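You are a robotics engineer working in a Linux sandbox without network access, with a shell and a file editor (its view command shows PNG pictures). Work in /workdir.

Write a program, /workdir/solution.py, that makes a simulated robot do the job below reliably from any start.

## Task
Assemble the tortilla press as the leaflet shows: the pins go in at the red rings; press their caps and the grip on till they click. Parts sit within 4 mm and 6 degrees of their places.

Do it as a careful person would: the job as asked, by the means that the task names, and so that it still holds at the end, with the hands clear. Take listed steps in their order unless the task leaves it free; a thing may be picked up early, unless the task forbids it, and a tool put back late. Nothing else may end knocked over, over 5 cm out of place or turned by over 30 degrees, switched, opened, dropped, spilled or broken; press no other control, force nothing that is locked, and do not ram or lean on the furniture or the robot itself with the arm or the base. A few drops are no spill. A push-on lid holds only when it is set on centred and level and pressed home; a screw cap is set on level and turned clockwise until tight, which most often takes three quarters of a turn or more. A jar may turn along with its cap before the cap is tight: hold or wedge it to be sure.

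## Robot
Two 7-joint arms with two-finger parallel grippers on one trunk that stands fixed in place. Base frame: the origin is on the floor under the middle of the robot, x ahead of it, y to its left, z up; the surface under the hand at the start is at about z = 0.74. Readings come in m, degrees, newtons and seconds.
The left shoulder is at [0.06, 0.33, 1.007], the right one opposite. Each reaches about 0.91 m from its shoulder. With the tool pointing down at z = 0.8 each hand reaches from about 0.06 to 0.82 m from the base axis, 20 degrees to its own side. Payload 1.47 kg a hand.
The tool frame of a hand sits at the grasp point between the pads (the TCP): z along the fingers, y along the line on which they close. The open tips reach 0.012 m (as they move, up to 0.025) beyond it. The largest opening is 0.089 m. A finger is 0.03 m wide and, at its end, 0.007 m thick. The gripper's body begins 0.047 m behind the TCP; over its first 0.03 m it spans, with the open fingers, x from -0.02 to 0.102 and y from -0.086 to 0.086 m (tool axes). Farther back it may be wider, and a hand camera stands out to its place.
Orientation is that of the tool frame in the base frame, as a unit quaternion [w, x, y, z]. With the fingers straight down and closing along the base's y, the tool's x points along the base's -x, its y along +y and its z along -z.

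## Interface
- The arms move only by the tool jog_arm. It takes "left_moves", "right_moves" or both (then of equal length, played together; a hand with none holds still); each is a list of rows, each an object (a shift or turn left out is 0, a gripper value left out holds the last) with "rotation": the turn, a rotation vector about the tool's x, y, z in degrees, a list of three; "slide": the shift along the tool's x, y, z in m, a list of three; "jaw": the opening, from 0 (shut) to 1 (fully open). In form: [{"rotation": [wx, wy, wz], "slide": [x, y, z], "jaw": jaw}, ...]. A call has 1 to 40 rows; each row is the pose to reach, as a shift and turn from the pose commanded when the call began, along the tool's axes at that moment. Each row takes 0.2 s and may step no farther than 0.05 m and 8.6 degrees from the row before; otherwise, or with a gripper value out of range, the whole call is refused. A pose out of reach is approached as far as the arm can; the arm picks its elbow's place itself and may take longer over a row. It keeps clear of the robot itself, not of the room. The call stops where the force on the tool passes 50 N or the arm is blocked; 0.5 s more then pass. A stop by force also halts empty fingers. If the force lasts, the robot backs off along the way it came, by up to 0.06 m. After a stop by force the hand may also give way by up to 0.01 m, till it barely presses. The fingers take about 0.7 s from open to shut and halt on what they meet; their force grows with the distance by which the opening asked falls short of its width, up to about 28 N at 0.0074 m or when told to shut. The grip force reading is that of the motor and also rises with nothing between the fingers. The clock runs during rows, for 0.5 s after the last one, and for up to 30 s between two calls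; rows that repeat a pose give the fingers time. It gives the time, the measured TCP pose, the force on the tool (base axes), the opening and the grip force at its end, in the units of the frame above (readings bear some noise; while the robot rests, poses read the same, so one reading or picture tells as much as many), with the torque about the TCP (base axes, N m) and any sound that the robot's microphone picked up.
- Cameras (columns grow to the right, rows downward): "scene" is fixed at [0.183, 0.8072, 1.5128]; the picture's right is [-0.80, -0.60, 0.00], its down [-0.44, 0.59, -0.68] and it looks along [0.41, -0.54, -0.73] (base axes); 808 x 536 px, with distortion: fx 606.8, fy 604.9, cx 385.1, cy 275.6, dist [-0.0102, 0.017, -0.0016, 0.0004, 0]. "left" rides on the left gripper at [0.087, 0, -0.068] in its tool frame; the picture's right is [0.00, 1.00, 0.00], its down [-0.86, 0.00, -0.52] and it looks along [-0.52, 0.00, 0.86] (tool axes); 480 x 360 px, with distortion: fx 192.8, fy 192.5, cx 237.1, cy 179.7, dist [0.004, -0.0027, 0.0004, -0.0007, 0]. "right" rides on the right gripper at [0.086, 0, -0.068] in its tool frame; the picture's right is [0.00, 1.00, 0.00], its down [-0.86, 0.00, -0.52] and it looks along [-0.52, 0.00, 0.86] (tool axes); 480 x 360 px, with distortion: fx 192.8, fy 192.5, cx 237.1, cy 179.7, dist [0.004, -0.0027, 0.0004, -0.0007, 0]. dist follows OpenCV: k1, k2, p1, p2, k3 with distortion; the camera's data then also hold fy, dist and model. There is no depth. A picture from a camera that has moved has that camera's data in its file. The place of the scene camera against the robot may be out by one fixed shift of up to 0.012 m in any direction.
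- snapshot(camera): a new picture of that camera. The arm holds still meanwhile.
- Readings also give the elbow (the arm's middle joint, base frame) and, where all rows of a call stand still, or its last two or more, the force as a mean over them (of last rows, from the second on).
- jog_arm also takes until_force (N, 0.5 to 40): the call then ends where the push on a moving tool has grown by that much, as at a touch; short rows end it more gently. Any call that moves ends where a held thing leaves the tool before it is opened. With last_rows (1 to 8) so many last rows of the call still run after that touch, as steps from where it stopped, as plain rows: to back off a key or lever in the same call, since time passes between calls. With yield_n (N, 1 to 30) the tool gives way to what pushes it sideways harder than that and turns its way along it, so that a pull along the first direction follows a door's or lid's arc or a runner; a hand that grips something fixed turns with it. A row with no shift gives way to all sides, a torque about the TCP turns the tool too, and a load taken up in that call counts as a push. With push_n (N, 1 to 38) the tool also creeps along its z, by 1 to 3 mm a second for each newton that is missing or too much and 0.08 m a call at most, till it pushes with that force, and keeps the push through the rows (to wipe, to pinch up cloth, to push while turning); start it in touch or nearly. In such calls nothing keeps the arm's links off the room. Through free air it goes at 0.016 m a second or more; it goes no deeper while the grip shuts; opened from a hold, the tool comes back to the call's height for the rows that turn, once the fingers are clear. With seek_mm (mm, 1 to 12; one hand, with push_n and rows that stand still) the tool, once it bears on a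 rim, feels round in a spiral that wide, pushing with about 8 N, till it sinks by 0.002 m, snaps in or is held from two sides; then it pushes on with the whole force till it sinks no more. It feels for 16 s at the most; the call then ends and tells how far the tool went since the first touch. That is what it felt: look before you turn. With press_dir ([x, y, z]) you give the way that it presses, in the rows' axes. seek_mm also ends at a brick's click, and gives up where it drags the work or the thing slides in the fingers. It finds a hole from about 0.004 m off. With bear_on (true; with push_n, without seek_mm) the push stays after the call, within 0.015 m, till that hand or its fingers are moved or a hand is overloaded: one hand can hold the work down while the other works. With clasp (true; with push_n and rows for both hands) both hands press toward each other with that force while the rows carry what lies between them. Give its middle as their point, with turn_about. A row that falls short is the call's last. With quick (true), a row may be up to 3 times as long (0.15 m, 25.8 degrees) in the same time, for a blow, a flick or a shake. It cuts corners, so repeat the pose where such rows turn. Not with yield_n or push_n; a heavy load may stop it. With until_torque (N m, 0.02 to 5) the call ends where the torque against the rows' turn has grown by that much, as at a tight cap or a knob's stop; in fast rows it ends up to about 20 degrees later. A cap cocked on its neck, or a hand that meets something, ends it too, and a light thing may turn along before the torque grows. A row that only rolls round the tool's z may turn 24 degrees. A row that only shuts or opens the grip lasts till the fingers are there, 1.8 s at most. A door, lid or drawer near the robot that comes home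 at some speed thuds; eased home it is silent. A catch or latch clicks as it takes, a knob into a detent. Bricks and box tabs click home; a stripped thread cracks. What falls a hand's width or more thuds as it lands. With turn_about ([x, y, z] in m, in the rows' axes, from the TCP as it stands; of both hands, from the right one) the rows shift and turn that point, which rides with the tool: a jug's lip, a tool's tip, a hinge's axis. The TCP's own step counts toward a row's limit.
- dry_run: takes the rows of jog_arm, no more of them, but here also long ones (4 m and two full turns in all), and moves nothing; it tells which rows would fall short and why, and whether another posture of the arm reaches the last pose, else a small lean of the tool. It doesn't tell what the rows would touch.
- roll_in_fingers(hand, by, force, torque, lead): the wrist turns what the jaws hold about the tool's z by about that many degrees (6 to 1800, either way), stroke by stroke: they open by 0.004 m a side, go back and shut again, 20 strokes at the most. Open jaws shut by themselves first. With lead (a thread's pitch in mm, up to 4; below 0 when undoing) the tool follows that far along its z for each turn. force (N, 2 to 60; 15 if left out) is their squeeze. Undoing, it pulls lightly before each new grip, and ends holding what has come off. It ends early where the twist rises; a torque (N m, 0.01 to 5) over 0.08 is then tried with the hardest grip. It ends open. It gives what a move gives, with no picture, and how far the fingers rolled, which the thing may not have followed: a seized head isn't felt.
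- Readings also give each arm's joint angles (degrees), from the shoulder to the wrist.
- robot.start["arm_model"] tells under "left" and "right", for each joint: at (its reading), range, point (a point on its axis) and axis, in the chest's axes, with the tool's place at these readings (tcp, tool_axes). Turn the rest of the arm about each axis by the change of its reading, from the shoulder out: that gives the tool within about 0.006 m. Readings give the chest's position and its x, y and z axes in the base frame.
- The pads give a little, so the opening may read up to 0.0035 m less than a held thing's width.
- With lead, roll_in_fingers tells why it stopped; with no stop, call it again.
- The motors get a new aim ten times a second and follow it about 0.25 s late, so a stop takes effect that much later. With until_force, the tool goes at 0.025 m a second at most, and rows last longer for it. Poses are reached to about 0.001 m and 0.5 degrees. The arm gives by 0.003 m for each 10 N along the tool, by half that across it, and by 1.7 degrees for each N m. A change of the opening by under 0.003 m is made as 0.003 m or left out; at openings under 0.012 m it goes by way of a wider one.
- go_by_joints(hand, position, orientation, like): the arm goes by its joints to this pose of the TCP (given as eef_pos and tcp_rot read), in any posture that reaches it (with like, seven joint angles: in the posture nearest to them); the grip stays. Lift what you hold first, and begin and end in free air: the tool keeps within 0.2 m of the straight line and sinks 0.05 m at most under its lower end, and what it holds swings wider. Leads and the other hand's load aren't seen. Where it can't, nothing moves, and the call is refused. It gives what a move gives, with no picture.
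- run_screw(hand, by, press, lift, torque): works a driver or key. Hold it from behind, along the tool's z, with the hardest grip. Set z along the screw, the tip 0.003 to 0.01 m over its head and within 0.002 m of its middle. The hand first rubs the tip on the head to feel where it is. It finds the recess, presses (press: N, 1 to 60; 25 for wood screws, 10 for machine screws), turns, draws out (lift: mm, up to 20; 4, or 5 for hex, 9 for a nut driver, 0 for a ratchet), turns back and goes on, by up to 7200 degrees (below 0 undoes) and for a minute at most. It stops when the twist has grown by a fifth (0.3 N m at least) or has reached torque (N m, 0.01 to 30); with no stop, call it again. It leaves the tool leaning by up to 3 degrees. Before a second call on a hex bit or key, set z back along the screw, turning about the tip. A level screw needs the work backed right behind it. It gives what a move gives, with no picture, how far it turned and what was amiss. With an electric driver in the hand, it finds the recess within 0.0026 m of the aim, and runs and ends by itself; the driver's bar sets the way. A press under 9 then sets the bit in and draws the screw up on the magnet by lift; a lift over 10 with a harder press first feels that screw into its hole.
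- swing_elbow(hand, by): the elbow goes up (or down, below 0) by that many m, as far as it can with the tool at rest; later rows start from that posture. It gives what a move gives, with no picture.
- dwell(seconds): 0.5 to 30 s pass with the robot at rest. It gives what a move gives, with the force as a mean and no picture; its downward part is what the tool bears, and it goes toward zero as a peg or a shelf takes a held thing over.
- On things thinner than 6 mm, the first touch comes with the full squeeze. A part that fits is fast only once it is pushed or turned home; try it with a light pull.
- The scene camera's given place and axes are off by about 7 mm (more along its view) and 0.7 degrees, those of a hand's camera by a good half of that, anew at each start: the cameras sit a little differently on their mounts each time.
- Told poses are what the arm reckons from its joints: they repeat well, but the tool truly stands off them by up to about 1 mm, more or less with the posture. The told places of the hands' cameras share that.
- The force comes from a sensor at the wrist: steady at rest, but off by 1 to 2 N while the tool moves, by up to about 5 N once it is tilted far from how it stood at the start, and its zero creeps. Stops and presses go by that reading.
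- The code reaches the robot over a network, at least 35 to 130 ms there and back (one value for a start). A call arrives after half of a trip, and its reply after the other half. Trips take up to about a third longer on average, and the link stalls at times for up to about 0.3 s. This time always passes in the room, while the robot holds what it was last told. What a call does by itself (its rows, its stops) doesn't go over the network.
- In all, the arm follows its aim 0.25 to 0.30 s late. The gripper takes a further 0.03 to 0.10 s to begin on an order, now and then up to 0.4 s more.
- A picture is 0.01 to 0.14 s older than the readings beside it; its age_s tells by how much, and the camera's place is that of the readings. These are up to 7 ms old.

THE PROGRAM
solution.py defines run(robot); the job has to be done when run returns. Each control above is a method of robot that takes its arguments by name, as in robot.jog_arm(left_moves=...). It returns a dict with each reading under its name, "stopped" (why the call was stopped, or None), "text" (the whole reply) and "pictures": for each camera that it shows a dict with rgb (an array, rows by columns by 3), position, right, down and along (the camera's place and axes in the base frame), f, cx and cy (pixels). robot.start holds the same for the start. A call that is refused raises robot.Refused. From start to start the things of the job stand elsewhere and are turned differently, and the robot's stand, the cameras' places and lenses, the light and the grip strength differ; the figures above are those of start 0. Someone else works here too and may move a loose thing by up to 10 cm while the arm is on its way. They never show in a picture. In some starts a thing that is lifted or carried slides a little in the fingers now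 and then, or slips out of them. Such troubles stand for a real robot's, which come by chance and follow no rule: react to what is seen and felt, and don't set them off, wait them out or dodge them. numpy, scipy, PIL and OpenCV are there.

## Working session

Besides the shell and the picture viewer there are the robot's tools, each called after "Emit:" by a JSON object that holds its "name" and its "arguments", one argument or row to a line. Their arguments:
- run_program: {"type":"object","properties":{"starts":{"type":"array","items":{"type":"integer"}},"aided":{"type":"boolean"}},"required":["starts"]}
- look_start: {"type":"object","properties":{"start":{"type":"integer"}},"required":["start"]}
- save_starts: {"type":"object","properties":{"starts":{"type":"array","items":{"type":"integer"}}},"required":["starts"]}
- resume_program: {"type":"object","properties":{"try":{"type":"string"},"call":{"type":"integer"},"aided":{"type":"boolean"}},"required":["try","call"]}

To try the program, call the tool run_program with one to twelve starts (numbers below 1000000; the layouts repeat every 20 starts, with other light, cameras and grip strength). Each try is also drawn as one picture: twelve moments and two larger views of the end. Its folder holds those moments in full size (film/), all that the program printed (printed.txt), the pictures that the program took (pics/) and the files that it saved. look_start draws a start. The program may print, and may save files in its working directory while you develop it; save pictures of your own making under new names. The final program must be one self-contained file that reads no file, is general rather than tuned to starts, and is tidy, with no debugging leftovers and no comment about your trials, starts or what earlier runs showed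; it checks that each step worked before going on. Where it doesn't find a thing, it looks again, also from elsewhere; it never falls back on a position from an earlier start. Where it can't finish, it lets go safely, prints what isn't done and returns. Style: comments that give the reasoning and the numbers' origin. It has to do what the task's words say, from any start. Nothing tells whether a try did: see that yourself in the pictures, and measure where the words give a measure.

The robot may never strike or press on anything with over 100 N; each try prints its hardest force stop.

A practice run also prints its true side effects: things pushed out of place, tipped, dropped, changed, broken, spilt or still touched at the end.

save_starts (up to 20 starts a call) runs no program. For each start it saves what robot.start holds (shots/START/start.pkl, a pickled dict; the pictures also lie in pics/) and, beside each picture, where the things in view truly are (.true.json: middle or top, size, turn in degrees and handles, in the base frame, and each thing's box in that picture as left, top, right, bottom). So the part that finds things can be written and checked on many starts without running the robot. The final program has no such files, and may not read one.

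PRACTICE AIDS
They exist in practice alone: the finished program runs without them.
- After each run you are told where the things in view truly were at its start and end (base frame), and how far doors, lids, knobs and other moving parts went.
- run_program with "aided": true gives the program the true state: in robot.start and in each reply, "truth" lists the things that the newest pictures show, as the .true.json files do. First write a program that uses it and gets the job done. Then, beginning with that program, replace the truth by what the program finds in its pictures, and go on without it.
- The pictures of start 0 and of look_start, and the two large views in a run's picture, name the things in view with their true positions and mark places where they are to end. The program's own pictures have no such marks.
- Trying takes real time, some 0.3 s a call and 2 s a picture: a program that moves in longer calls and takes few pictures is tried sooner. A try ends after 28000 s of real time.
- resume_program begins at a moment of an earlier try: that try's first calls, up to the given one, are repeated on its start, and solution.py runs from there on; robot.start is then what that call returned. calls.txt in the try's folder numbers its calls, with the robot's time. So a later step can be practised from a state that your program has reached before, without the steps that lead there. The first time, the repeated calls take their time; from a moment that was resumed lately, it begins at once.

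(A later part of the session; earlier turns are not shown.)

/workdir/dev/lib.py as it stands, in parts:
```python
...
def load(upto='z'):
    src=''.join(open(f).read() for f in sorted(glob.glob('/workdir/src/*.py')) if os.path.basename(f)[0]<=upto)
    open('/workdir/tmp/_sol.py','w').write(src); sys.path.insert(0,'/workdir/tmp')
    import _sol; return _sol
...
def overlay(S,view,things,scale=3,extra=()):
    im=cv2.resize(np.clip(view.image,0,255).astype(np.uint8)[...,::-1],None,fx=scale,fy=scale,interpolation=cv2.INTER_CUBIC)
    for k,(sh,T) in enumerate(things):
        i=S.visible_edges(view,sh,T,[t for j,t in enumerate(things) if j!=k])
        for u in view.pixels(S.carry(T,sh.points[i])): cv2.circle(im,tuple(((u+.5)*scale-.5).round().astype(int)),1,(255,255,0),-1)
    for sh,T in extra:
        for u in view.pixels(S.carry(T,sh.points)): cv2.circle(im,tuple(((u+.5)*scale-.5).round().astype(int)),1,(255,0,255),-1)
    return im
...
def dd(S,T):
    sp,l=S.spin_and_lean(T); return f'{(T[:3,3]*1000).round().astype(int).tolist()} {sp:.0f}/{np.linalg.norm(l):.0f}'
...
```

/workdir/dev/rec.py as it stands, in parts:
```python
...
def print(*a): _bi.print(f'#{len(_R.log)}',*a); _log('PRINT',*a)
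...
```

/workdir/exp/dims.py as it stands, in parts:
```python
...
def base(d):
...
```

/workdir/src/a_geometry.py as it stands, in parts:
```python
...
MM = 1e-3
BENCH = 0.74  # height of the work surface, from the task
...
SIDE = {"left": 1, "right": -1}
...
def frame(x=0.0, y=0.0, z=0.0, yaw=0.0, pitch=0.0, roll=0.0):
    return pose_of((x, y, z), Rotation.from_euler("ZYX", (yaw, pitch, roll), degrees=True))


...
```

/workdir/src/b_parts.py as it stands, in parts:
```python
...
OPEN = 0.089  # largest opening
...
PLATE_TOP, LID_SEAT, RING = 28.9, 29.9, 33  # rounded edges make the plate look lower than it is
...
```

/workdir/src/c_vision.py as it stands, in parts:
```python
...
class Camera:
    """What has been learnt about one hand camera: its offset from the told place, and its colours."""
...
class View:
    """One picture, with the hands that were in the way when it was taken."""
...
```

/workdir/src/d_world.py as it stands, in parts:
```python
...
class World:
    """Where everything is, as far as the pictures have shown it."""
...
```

View /workdir/runs/034_start109/film.png

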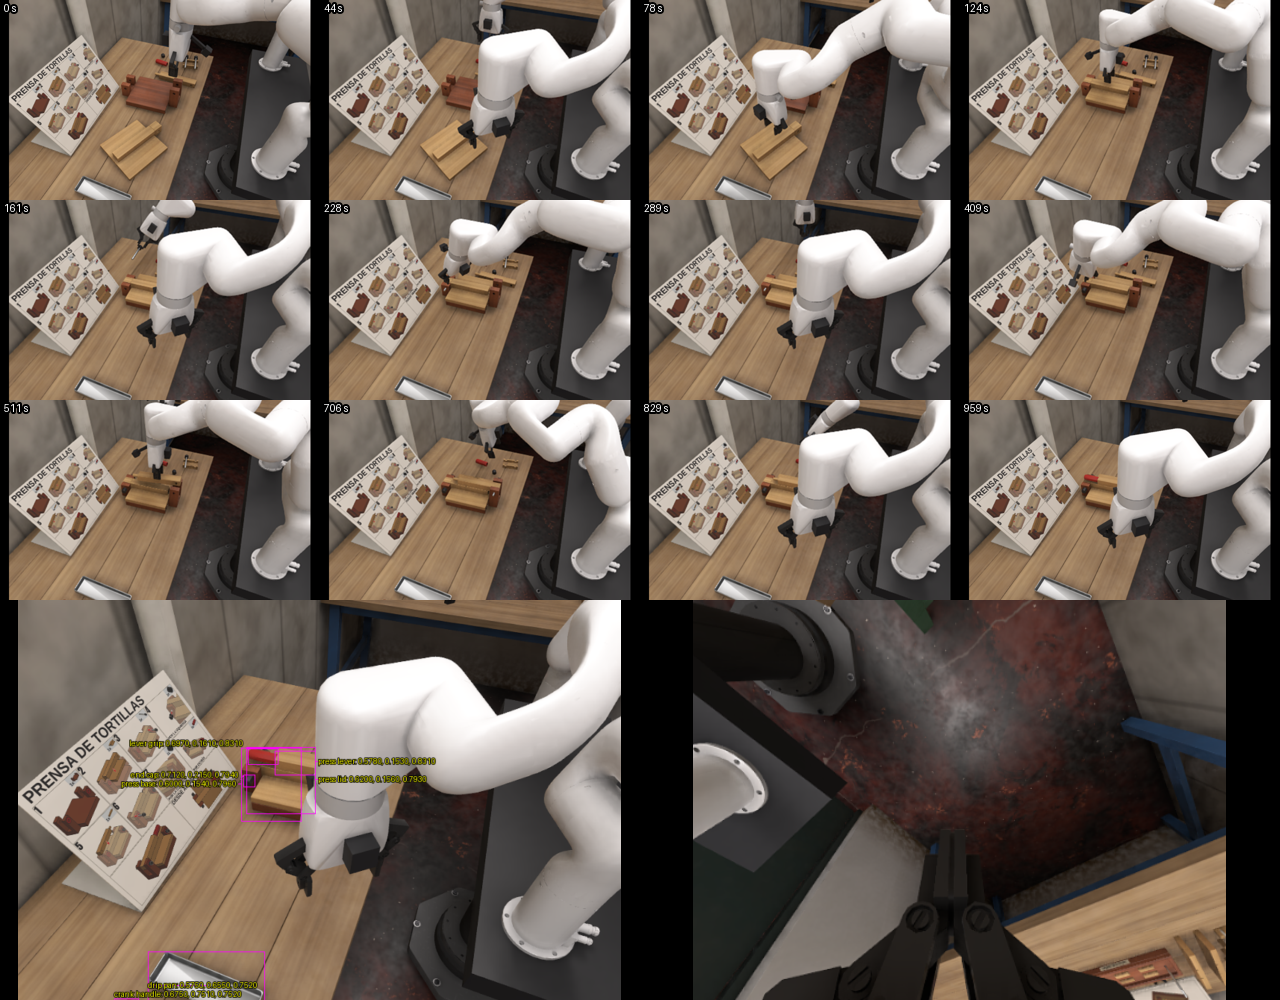

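View /workdir/runs/034_start114/film.png

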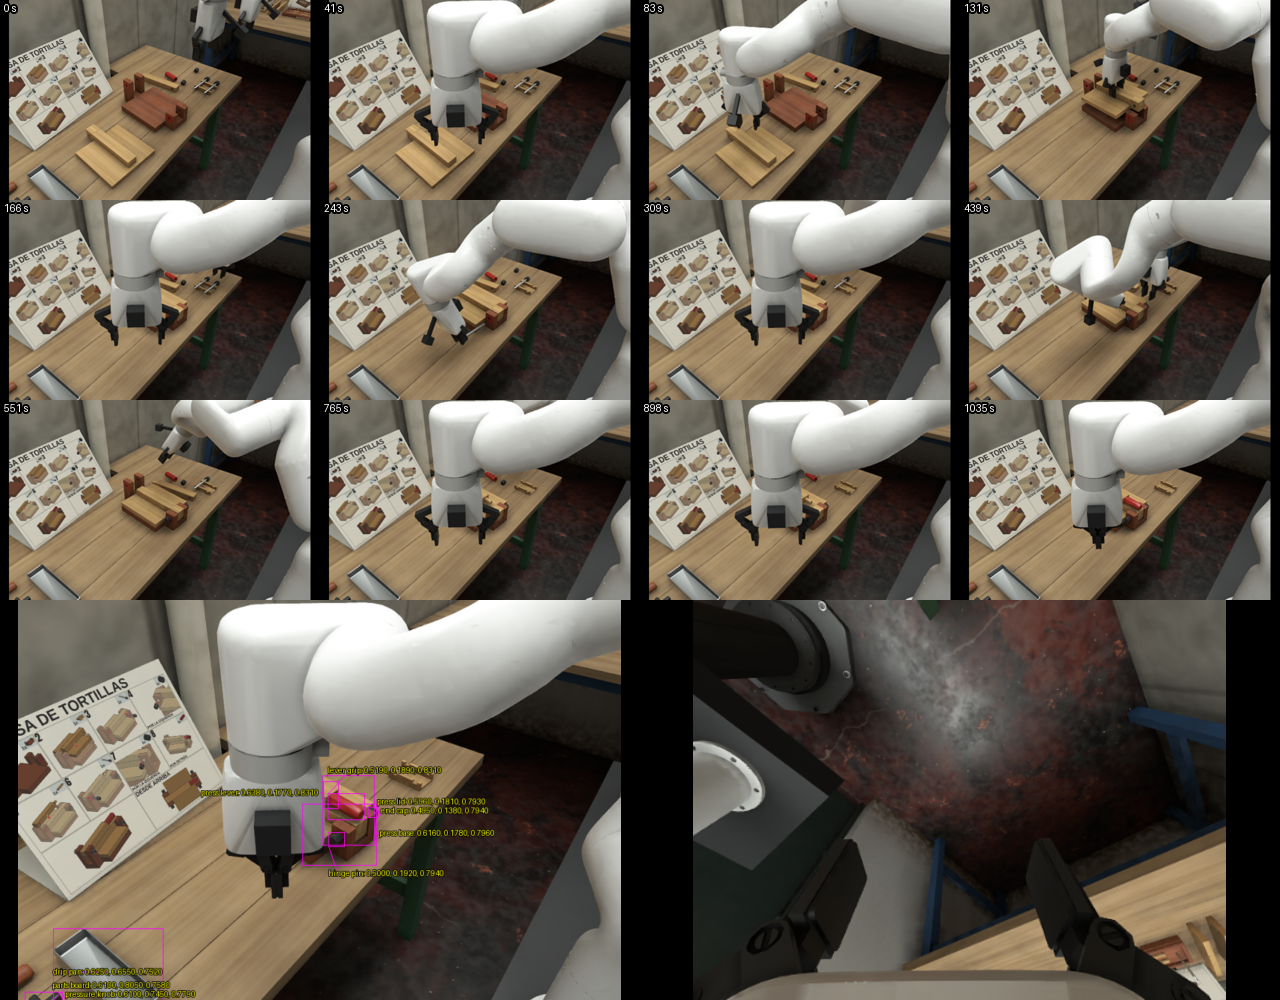

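```bash
cd /workdir && python - <<'E'
import glob,cv2,numpy as np
tiles=[]
for s in range(104,116):
    f=sorted(glob.glob(f'runs/034_start{s}/pics/*.png'))[-1]
    im=cv2.imread(f)
    im=cv2.resize(im[20:300,60:420],(450,350),interpolation=cv2.INTER_CUBIC)
    cv2.putText(im,f"{s} {f.split('/')[-1]}",(5,20),0,0.6,(0,255,255),2)
    tiles.append(im)
cv2.imwrite('tmp/ends034.png',np.vstack([np.hstack(tiles[i:i+4]) for i in (0,4,8)]))
E
for s in 105 107 109 112 114; do echo $s; cat runs/034_start$s/printed.txt | tail -4 | cut -c1-200; done; sed -n 1,5p runs/034_start109/calls.txt; grep -c . runs/034_start109/calls.txt
```

```text
105
The press is assembled.
107
The press is assembled.
109
lever: the lever does not go in
lever: the lever slipped out of the fingers
The press is assembled.
112
lever: the lever slipped out of the fingers
The press is assembled.
114
lever: the lever has moved
The press is assembled.
1 0.4 s dry_run
2 7.0 s jog_arm
3 8.9 s go_by_joints
4 9.0 s dry_run
5 13.5 s jog_arm
468
```

View /workdir/tmp/ends034.png

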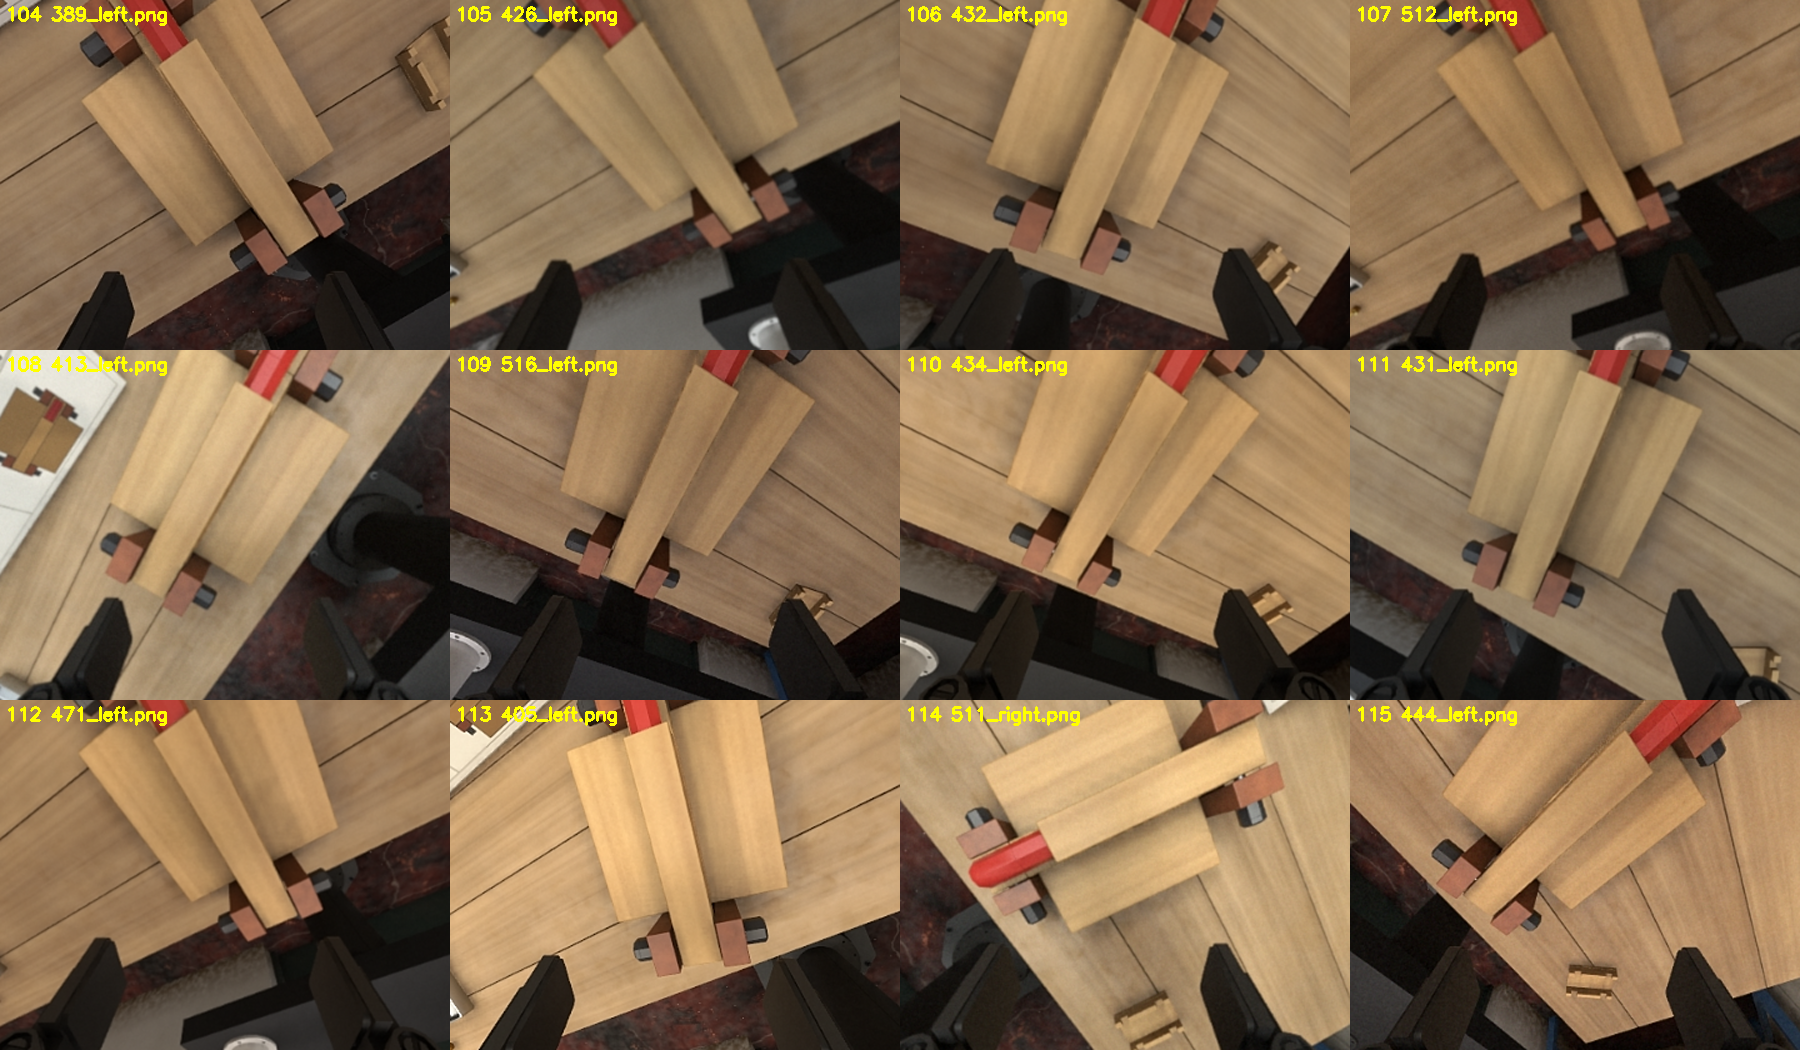

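```bash
cd /workdir && grep -n snapshot runs/034_start109/calls.txt | awk '{printf "%s:%s ", $1,$2}' | cut -c1-1500; echo; ls runs/034_start109/pics/*.png | xargs -n1 basename | tr '\n' ' '; echo; ls runs/034_start112/pics/*.png | xargs -n1 basename | tr '\n' ' '; echo; cat dev/show.py
```

```text
6:6:13.6 9:9:17.8 12:12:22.1 18:18:36.0 21:21:40.2 24:24:44.5 31:31:72.9 35:35:81.8 45:45:105.8 47:47:109.8 49:49:113.9 59:59:130.5 66:66:147.0 75:75:169.5 76:76:169.7 78:78:173.1 80:80:176.0 82:82:179.9 93:93:202.0 104:104:229.8 112:112:246.8 118:118:264.8 123:123:278.0 130:130:299.2 142:142:327.1 152:152:358.3 153:153:358.4 178:178:417.4 185:185:429.9 192:192:445.4 201:201:465.7 203:203:467.3 206:206:469.9 209:209:472.5 212:212:475.3 215:215:479.0 217:217:481.7 220:220:485.1 223:223:487.7 231:231:501.7 233:233:503.5 236:236:505.9 239:239:508.5 242:242:511.5 249:249:525.0 252:252:529.3 255:255:533.5 261:261:544.2 264:264:548.4 267:267:552.6 273:273:565.2 276:276:567.7 279:279:570.0 282:282:578.8 286:286:587.7 295:295:606.3 297:297:610.2 307:307:626.4 315:315:643.6 324:324:664.2 325:325:664.2 327:327:667.9 329:329:670.7 331:331:674.6 341:341:693.6 345:345:701.6 350:350:715.6 356:356:734.2 365:365:757.2 366:366:757.3 389:389:804.0 398:398:826.2 407:407:849.5 416:416:872.2 417:417:872.4 450:450:933.4 453:453:936.1 457:457:940.3 465:465:953.2 

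000_left.png 000_right.png 000_scene.png 008_left.png 011_left.png 015_left.png 023_right.png 026_right.png 030_right.png 040_left.png 045_left.png 059_right.png 061_right.png 064_right.png 075_left.png 084_right.png 096_left.png 097_right.png 099_left.png 101_left.png 104_left.png 117_left.png 130_left.png 139_right.png 146_right.png 152_right.png 160_right.png 174_left.png 185_right.png 186_left.png 214_left.png 221_right.png 229_left.png 239_right.png 241_right.png 244_right.png 247_right.png 250_right.png 253_right.png 255_right.png 259_right.png 262_right.png 270_right.png 272_right.png 275_right.png 278_right.png 282_right.png 289_left.png 292_left.png 295_left.png 302_right.png 305_right.png 308_right.png 314_left.png 318_left.png 321_left.png 324_left.png 328_left.png 338_right.png 340_right.png 350_left.png 359_right.png 368_left.png 369_right.png 372_left.png 374_left.png 376_left.png 386_left.png 390_left.png 396_left.png 402_left.png 412_right.png 413_left.png 437_left.png 446_right.png 456_left.png 465_right.png 466_left.png 501_left.png 504_left.png 508_left.png 516_left.png 
000_left.png 000_right.png 000_scene.png 008_left.png 011_left.png 015_left.png 023_right.png 026_right.png 030_right.png 040_left.png 045_left.png 059_right.png 061_right.png 074_left.png 082_right.png 095_left.png 096_right.png 098_left.png 100_right.png 103_left.png 105_left.png 107_left.png 121_left.png 127_left.png 139_right.png 145_right.png 153_right.png 166_left.png 176_right.png 177_left.png 204_left.png 209_left.png 218_right.png 227_right.png 230_right.png 233_right.png 238_right.png 253_left.png 256_left.png 259_left.png 264_left.png 269_left.png 279_right.png 281_right.png 293_left.png 300_right.png 310_left.png 311_right.png 313_left.png 315_left.png 317_left.png 328_right.png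 332_right.png 339_right.png 344_right.png 352_right.png 363_left.png 373_right.png 374_left.png 401_left.png 411_right.png 416_right.png 423_right.png 435_left.png 445_right.png 446_left.png 467_left.png 471_left.png 
# show.py run_dir scale cols n[@x0,y0,x1,y1] ... : snapshots by call number, with the fits made on them
import sys; sys.path.insert(0,'dev')
from lib import *
S=load('h'); globals().update({k:v for k,v in vars(S).items() if not k.startswith('__')})
d=sys.argv[1]; sc=float(sys.argv[2]); cols=int(sys.argv[3]); s,log=rec(d); fits=pickle.load(open(d+'/fits.pkl','rb')); w=World(); shapes={p.name:p.shape for p in w.parts+[w.rest]}
ims=[]
for a in sys.argv[4:]:
    raw=a.endswith('r'); a=a.rstrip('r'); n=int(a.split('@')[0]); name,k,r=log[n-1]; c=k['camera']
    last=[x[2] for x in log[:n] if x[0]=='jog_arm'][-1]; cam=Camera(); v=View(r['pictures'][c],cam,last[c+'_width']); th={}
    v.image=r['pictures'][c]['rgb'].astype(np.float32)
    for m,ns,offs,pn,score,T,g in fits:
        if n in ns and m<=n+0:
            cam.offset=offs[ns.index(n)]
            if pn not in th or score>th[pn][0]-0.08*0: th[pn]=(score,T)
    im=overlay(S,v,[] if raw else [(shapes[p],T) for p,(q,T) in th.items()],sc)
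    if '@' in a: x0,y0,x1,y1=(int(float(q)*sc) for q in a.split('@')[1].split(',')); im=im[y0:y1,x0:x1].copy()
    cv2.putText(im,f'{n} '+' '.join(f'{p} {q:.2f}' for p,(q,T) in th.items()),(4,14),0,0.5,(0,255,0),1); ims.append(im)
h=max(i.shape[0] for i in ims); wd=max(i.shape[1] for i in ims)
ims=[np.pad(i,((0,h-i.shape[0]),(0,wd-i.shape[1]),(0,0))) for i in ims]; ims+=[ims[0]*0]*(-len(ims)%cols)
cv2.imwrite('tmp/a.png',np.vstack([np.hstack(ims[k:k+cols]) for k in range(0,len(ims),cols)]))
```

```bash
cd /workdir && python - <<'E'
import cv2,numpy as np
L=[(109,n) for n in "229_left 239_right 241_right 247_right 255_right 262_right 270_right 275_right 278_right 282_right 289_left 292_left".split()]+[(112,n) for n in "218_right 227_right 230_right 233_right".split()]
t=[]
for s,n in L:
    im=cv2.imread(f'runs/034_start{s}/pics/{n}.png'); im=cv2.resize(im,(440,330)); cv2.putText(im,f"{s} {n}",(5,20),0,0.6,(0,255,255),2); t.append(im)
cv2.imwrite('tmp/lv.png',np.vstack([np.hstack(t[i:i+4]) for i in range(0,16,4)]))
E
```

```text
(no output)
```

View /workdir/tmp/lv.png

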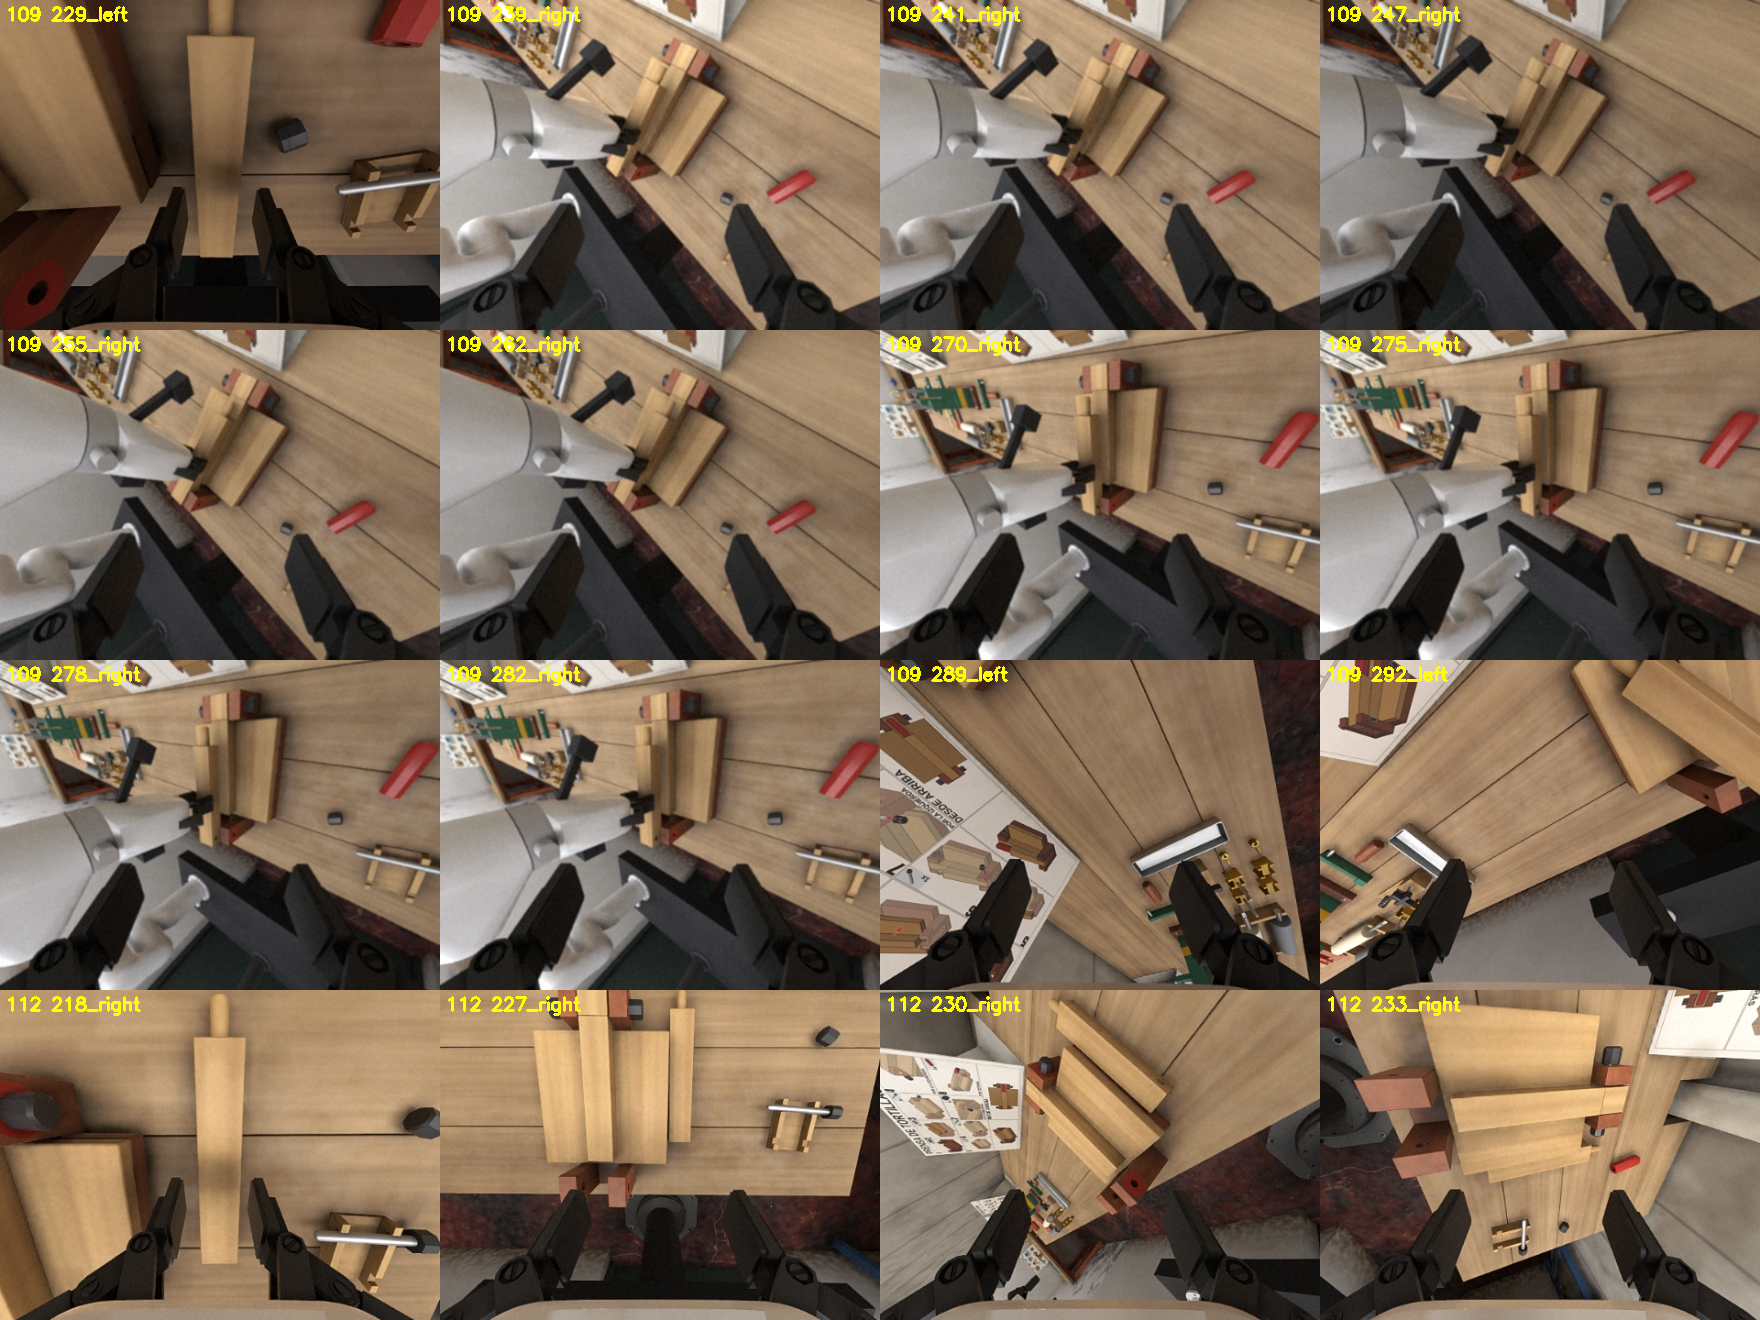

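```bash
cd /workdir && cp solution.py bak/solution_final_034.py && ls runs/034_start109/pics | sed -n 100,112p; cat runs/034_start109/pics/239_right.json; echo; cat runs/034_start109/pics/229_left.json; echo; cat dev/lib.py | head -80; cat dev/rec.py; sed -n 186,246p runs/034_start109/calls.txt | tr '\n' ';'
```

```text
295_left.png
302_right.json
302_right.png
305_right.json
305_right.png
308_right.json
308_right.png
314_left.json
314_left.png
318_left.json
318_left.png
321_left.json
321_left.png
{"position": [0.6912, -0.0468, 1.1254], "right": [0.4992, -0.6637, -0.557], "down": [-0.743, -0.6587, 0.1189], "along": [-0.4459, 0.3545, -0.8219], "f": 192.8, "cx": 237.1, "cy": 179.7, "fy": 192.5, "dist": [0.004, -0.0027, 0.0004, -0.0007, 0], "model": "radial", "age_s": 0.099}
{"position": [0.6025, -0.0022, 0.8823], "right": [-0.024, -0.9997, -0.0002], "down": [-0.8578, 0.0205, 0.5135], "along": [-0.5134, 0.0124, -0.8581], "f": 192.8, "cx": 237.1, "cy": 179.7, "fy": 192.5, "dist": [0.004, -0.0027, 0.0004, -0.0007, 0], "model": "radial", "age_s": 0.098}
import sys,glob,pickle,json,os,time
ns={}
def load(upto='z'):
    src=''.join(open(f).read() for f in sorted(glob.glob('/workdir/src/*.py')) if os.path.basename(f)[0]<=upto)
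    open('/workdir/tmp/_sol.py','w').write(src); sys.path.insert(0,'/workdir/tmp')
    import _sol; return _sol
def truth(i):
    th={}
    for c in('scene','left','right'):
        for t in json.load(open(f'/workdir/shots/{i%20}/pics/000_{c}.true.json'))['things']: th[t['name'],tuple(t['centre'])]=t
    return list(th.values())
import numpy as np, cv2
def overlay(S,view,things,scale=3,extra=()):
    im=cv2.resize(np.clip(view.image,0,255).astype(np.uint8)[...,::-1],None,fx=scale,fy=scale,interpolation=cv2.INTER_CUBIC)
    for k,(sh,T) in enumerate(things):
        i=S.visible_edges(view,sh,T,[t for j,t in enumerate(things) if j!=k])
        for u in view.pixels(S.carry(T,sh.points[i])): cv2.circle(im,tuple(((u+.5)*scale-.5).round().astype(int)),1,(255,255,0),-1)
    for sh,T in extra:
        for u in view.pixels(S.carry(T,sh.points)): cv2.circle(im,tuple(((u+.5)*scale-.5).round().astype(int)),1,(255,0,255),-1)
    return im
NAMES={'base':'press base','lid':'press lid','lever':'press lever','grip':'lever grip','pin':'hinge pin','cap':'end cap','pin rest':'pin rest'}
CENTRE={'lid':(0,.02,0),'lever':(0,.014,0),'pin':(.05,0,0)}; YAW={'pin':180,'cap':-99,'grip':-90}
def true_pose(S,name,t):
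    z={'pin':.7603,'cap':.7505,'grip':.7525}.get(name,.74)
    return S.frame(*t['centre'][:2],z,t['yaw']+YAW.get(name,0))@S.frame(*-np.array(CENTRE.get(name,(0,0,0))))
def errors(S,w,i):
    out=[]
    for p in w.parts+[w.rest]:
        if p.pose is None: out.append(f'{p.name}:MISSING'); continue
        T=min((true_pose(S,p.name,t) for t in truth(i) if t['name']==NAMES[p.name]),key=lambda T:np.linalg.norm(T[:3,3]-p.pose[:3,3]))
        d=np.linalg.norm(T[:3,3]-p.pose[:3,3])*1000; a=S.wrap(S.heading(p.pose[:,0])-S.heading(T[:,0]))
        if p.name in('cap','grip','pin rest'): a=(a+90)%180-90
        out.append(f'{p.name[-4:]}:{d:.1f}/{a:.0f}'+('!!' if d>5 or abs(a)>(8 if p.name!='cap' else 99) else ''))
    return ' '.join(out)
import zlib
def rec(path): return pickle.loads(zlib.decompress(open(path+'/rec.pkl','rb').read()))
class _Stop(BaseException): pass
class Fake:
    """Replays a run's replies; after `upto` calls it stops, or (free) pretends that moves succeed."""
    class Refused(Exception): pass
    def __init__(s,start,log,upto): s.start,s.log,s.upto,s.n=start,log,upto,0
    def __getattr__(s,name):
        def call(**k):
            if s.n>=s.upto or s.log[s.n][0]!=name: raise _Stop(name)
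            s.n+=1; r=s.log[s.n-1][2]
            if isinstance(r,str): raise s.Refused(r)
            return r
        return call
def job_at(S,run,upto):
    """The state of a run after so many calls, as a job of the present code."""
    cache=f'/workdir/tmp/job_{run}_{upto}.pkl'; start,log=rec('/workdir/runs/'+run)
    if not os.path.exists(cache):
        src=open(f'/workdir/runs/{run}/solution.py').read().split('# ---- development recorder')[0]; ns={'print':lambda *a:None}; exec(src,ns)
        full=open(f'/workdir/runs/{run}/solution.py').read()
        if '_pick=Handler.pick' in full: exec(full[full.index('_pick=Handler.pick'):],ns)
        jobs=[]; init=ns['Assembly'].__init__
        def keep(self,robot): jobs.append(self); init(self,robot)
        ns['Assembly'].__init__=keep; f=Fake(start,log,upto)
        try: ns['run'](f)
        except _Stop: pass
        j=jobs[0]; w=j.world; assert f.n==upto,f.n
        pickle.dump(dict(parts=[{k:v for k,v in vars(p).items() if k not in('kind','shape')} for p in w.parts+[w.rest]],mounted=[w.parts.index(p) for p in w.mounted],cams={h:(c.offset,c.wood) for h,c in j.cameras.items()},
             room=[(sh.solids,T) for sh,T in w.room],inland=w.inland,bare=w.bare,arms={k:v for k,v in vars(j.arms).items() if k!='robot'},busy=j.busy),open(cache,'wb'))
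    st=pickle.load(open(cache,'rb')); job=S.Assembly(Fake(start,log,0)); w=job.world
    for p,d in zip(w.parts+[w.rest],st['parts']): vars(p).update(d)
    w.mounted=[w.parts[k] for k in st['mounted']]; vars(job.arms).update(st['arms']); job.busy=st['busy']
    for h,(o,wd) in st['cams'].items(): job.cameras[h].offset,job.cameras[h].wood=o,wd
    w.room=[(S.Shape(s,spacing=0.02 if k==2 else 1),T) for k,(s,T) in enumerate(st['room'])]; w.inland,w.bare=st['inland'],st['bare']; job.log=log
    return job
def view_at(S,job,n):
    name,k,r=job.log[n-1]; c=k['camera']; last=[x[2] for x in job.log[:n] if x[0] in('jog_arm','go_by_joints','swing_elbow') and not isinstance(x[2],str)][-1]; o=S.OTHER[c]
    w,x,y,z=last[o+'_tcp_rot']; return S.View(r['pictures'][c],job.cameras[c],last[c+'_width'],(S.hand_shape(last[o+'_width']),S.pose_of(last[o+'_eef_pos'],S.Rotation.from_quat([x,y,z,w]))))
def dd(S,T):
    sp,l=S.spin_and_lean(T); return f'{(T[:3,3]*1000).round().astype(int).tolist()} {sp:.0f}/{np.linalg.norm(l):.0f}'
def tp(S,s,o): w,x,y,z=s[o+'_tcp_rot']; return S.pose_of(s[o+'_eef_pos'],S.Rotation.from_quat([x,y,z,w]))
def surveyed(S,run):
    """The survey of a recorded run, redone by the present code."""
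    cache=f'/workdir/tmp/sv_{run}.pkl'
    if not os.path.exists(cache):
        s,log=rec('/workdir/runs/'+run); shots=[]; last=s

# ---- development recorder (not part of the final program)
import pickle as _pk, time as _tm, traceback as _tb, zlib as _zl, builtins as _bi
_F=None
def _log(*a): _F.write(' '.join(map(str,a))+'\n'); _F.flush()
def print(*a): _bi.print(f'#{len(_R.log)}',*a); _log('PRINT',*a)
def _d(T):
    sp,l=spin_and_lean(T); return f'{(T[:3,3]*1000).round(1).tolist()} {sp:.0f}/{norm(l):.0f}'
class _Rec:
    def __init__(s,robot): s.r=robot; s.start=robot.start; s.Refused=robot.Refused; s.log=[]; s.fits=[]; s.n=0
    def __getattr__(s,name):
        def call(**k):
            try: r=getattr(s.r,name)(**k)
            except s.Refused as e: s.log.append((name,k,'REFUSED '+str(e))); print('   REFUSED',name,e); raise
            s.log.append((name,k,r)); n=len(s.log)
            if name=='dry_run':
                if 'every row is in reach' not in r['text']: _log('  #',n,'dry',r['text'][-300:].replace('\n',' '))
            elif name=='snapshot': _log('  #',n,'snap',k['camera'])
            else:
                extra=[l for l in r['text'].split('\n') if l and not l.startswith(('time_s','left_','right_','chest','left joints','right joints'))]
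                hs=[h for h in SIDE if h+'_moves' in k or k.get('hand')==h]; o=''
                for h in hs:
                    w,x,y,z=r[h+'_tcp_rot']; T=pose_of(r[h+'_eef_pos'],Rotation.from_quat([x,y,z,w]))
                    o+=f" {h[0].upper()} {_d(T)} w{r[h+'_width']*1000:.1f} F{r.get(h+'_mean force',r[h+'_force'])}"+(f" el{np.round(r[h+'_elbow'],2).tolist()}" if 'until_force' not in k and len(hs)==1 else '')
                _log('  #',n,f"t{r.get('time_s'):.0f}",name.replace('jog_arm','jog'),k.get('until_force',''),o,' | '.join(extra)[:230])
            return r
        return call
def _hook(cls,name,after=None,before=None):
    f=getattr(cls,name)
    def g(self,*a,**k):
        if before: before(self,*a,**k)
        r=f(self,*a,**k)
        if after: after(self,r,*a,**k)
        return r
    setattr(cls,name,g)
def _view(self,r,*a,**k): r.n=len(_R.log)
_hook(Handler,'view_of',_view)
def _fit(self,r,part,guesses,views,*a,**k):
    if r[1] is None: return
    _R.fits.append((len(_R.log),[v.n for v in views],[v.camera.offset for v in views],part.name,r[0],r[1],guesses[0]))
    if len(views)<5:
        d=untwist(inv(guesses[0])@r[1]); _log(f'      fit {part.name} {r[0]:.2f}',(d[:3]*1000).round(1).tolist(),np.degrees(d[3:]).round(1).tolist())
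_hook(World,'best_fit',_fit)
def _save(self,seat):
    w=self.world
    st=dict(call=len(_R.log),step=self.seats.index(seat),parts=[(p.pose,p.front_known) for p in w.parts+[w.rest]],mounted=[w.parts.index(p) for p in w.mounted],
            cams={h:(c.offset,c.wood) for h,c in self.cameras.items()},room=[(sh.solids,T) for sh,T in w.room],inland=(w.inland*1000).clip(0,255).astype(np.uint8),bare=(w.bare*1000).clip(0,255).astype(np.uint8))
    _pk.dump(st,open(f"state{st['step']}.pkl",'wb'))
def _state(self,tag):
    _log(tag,' '.join(f"{p.name}{(p.pose[:3,3]*1000).round().astype(int).tolist()}/{heading(p.pose[:,0]):.0f}" if p.pose is not None else p.name+'?' for p in self.world.parts))
_hook(Handler,'survey',lambda self,r:_state(self,'SURVEY'))
_hook(Assembly,'attempt',lambda self,r,seat:_log('DONE',seat.name,np.round(np.multiply(seat.misfit(),(1000,1000,1)),1)),lambda self,seat:(_log('STEP',seat.name),_save(self,seat)) if not seat.tries else None)
_hook(Planner,'first_leg',lambda self,r,part,goal:r[0] and _log(' PLAN',part.name,r[0][0],_d(part.pose@r[0][1]),'->',_d(r[0][3]@r[0][1]),'final' if r[1] else 'stage'))
_hook(Assembly,'sight',lambda self,r,seat,v:_log('    sight',np.round(np.multiply(seat.misfit(),(1000,1000,1)),1).tolist()))
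_hook(Assembly,'line_up',lambda self,r,seat:_log('    line_up',np.round(r*1000,1).tolist()))
_hook(Assembly,'advance',lambda self,r,*a:_log('    short',round(r*1000,1)))
for _n in ('guide','press','finish','examine'): _hook(Assembly,_n,None,lambda self,seat,*a,_n=_n:_log(' '+_n.upper(),np.round(np.multiply(seat.misfit(),(1000,1000,1)),1).tolist()))
for _n in ('locate','find_front','pick','lay_down','drag_clear'): _hook(Handler,_n,None,lambda self,part,*a,_n=_n:_log(' '+_n.upper(),part.name))
_hook(World,'front_signs',lambda self,r,*a:_log('      signs',round(r[0],2),round(r[3],2)))
_hook(World,'take_stock',None,lambda self,v:_log(' STOCK'))
_run=run
def run(robot):
    global _R,_F
    _F=open('log.txt','w'); _R=_Rec(robot); t=_tm.time()
    try: (_experiment if '_experiment' in globals() else _run)(_R)
    except Exception: print(_tb.format_exc())
    finally:
        print('calls',len(_R.log),'real',round(_tm.time()-t),'cpu',round(_tm.process_time()))
        open('rec.pkl','wb').write(_zl.compress(_pk.dumps((dict(robot.start),_R.log)),1))
        _pk.dump(_R.fits,open('fits.pkl','wb'))
_hook(Assembly,'skew',lambda self,r:_log('  SKEW',round(r*1000,1),[round(float((inv(self.world.base.pose)@p.pose)[0,3])*1000,1) for p in (self.world.lid,self.world.lever,self.world.grip)]))
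_hook(Assembly,'straighten',None,lambda self:_log('STEP straighten'))
def _e(T): return f"{(T[:3,3]*1000).round(1).tolist()} ypr {Rotation.from_matrix(T[:3,:3]).as_euler('ZYX',degrees=True).round().tolist()}"
_hook(World,'find_fallen',lambda self,r,p,v,*a:_log('  FALLEN',r,a[0],_e(p.pose) if r else '',round(agreement(p,p.pose,v,self.things(p)),2) if r else ''))
186 430.1 s dry_run;187 434.9 s jog_arm;188 435.7 s go_by_joints;189 435.8 s dry_run;190 441.5 s jog_arm;191 445.4 s jog_arm;192 445.4 s snapshot;193 448.4 s jog_arm;194 450.1 s jog_arm;195 456.5 s jog_arm;196 456.5 s dry_run;197 459.1 s jog_arm;198 460.6 s jog_arm;199 460.7 s dry_run;200 465.7 s jog_arm;201 465.7 s snapshot;202 467.3 s jog_arm;203 467.3 s snapshot;204 468.6 s jog_arm;205 469.9 s jog_arm;206 469.9 s snapshot;207 471.2 s jog_arm;208 472.4 s jog_arm;209 472.5 s snapshot;210 473.8 s jog_arm;211 475.3 s jog_arm;212 475.3 s snapshot;213 476.6 s jog_arm;214 478.9 s jog_arm;215 479.0 s snapshot;216 481.7 s jog_arm;217 481.7 s snapshot;218 483.0 s jog_arm;219 485.1 s jog_arm;220 485.1 s snapshot;221 486.4 s jog_arm;222 487.6 s jog_arm;223 487.7 s snapshot;224 489.6 s jog_arm;225 489.6 s dry_run;226 494.6 s jog_arm;227 495.4 s go_by_joints;228 496.6 s jog_arm;229 496.7 s dry_run;230 501.7 s jog_arm;231 501.7 s snapshot;232 503.4 s jog_arm;233 503.5 s snapshot;234 504.8 s jog_arm;235 505.9 s jog_arm;236 505.9 s snapshot;237 507.2 s jog_arm;238 508.5 s jog_arm;239 508.5 s snapshot;240 509.8 s jog_arm;241 511.5 s jog_arm;242 511.5 s snapshot;243 512.8 s jog_arm;244 512.9 s dry_run;245 517.8 s jog_arm;246 518.6 s go_by_joints;
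```

```bash
cd /workdir && cat > dev/t60.py <<'E'
import sys; sys.path.insert(0,'dev')
from lib import *
S=load('h'); globals().update({k:v for k,v in vars(S).items() if not k.startswith('__')})
D='runs/034_start109/pics/'
def pic(n):
    j=json.load(open(D+n+'.json')); j['rgb']=cv2.imread(D+n+'.png')[...,::-1]; return j
cams={h:Camera() for h in SIDE}
names=sorted(os.path.basename(f)[:-4] for f in glob.glob(D+'*.png') if 'scene' not in f)
def V(n,o=OPEN): return View(pic(n),cams[n.split('_')[1]],o)
if __name__=='__main__':
    for n in names:
        if 185<=int(n[:3])<=330: print(n,dd(S,V(n).tool))
    w=World(); base=frame(0.5995,0.154,BENCH,-86.5)
    ims=[]
    for n in ('214_left','221_right','239_right','270_right'):
        v=V(n); v.image=pic(n)['rgb'].astype(np.float32)
        ims.append(overlay(S,v,[(w.base.shape,base),(w.lid.shape,base@frame(z=LID_SEAT*MM))],2))
    cv2.imwrite('tmp/a.png',np.vstack([np.hstack(ims[:2]),np.hstack(ims[2:])]))
E
python dev/t60.py
```

```text
185_right [598, -4, 915] -90/40
186_left [703, 247, 813] -89/21
214_left [663, 244, 879] 150/0
221_right [501, -36, 905] -60/0
229_left [516, 0, 814] 179/0
239_right [616, -36, 1045] -150/40
241_right [616, -36, 1045] -150/40
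244_right [616, -36, 1045] -150/40
247_right [616, -36, 1045] -150/40
250_right [616, -36, 1045] -150/40
253_right [616, -36, 1045] -150/40
255_right [616, -36, 1045] -150/40
259_right [616, -36, 1045] -150/40
262_right [616, -36, 1045] -150/40
270_right [616, -30, 1049] -180/40
272_right [616, -30, 1049] -180/40
275_right [616, -30, 1049] -180/40
278_right [616, -30, 1049] -180/40
282_right [616, -30, 1049] -180/40
289_left [620, 440, 979] 55/0
292_left [600, 360, 980] 145/0
295_left [580, 310, 981] -125/0
302_right [620, -160, 980] -55/0
305_right [640, -160, 980] -145/0
308_right [580, -90, 980] 125/0
314_left [563, 250, 963] 90/20
318_left [498, 145, 948] 60/20
321_left [533, 227, 973] 60/20
324_left [592, 273, 953] 90/20
328_left [546, 202, 887] -146/36
```

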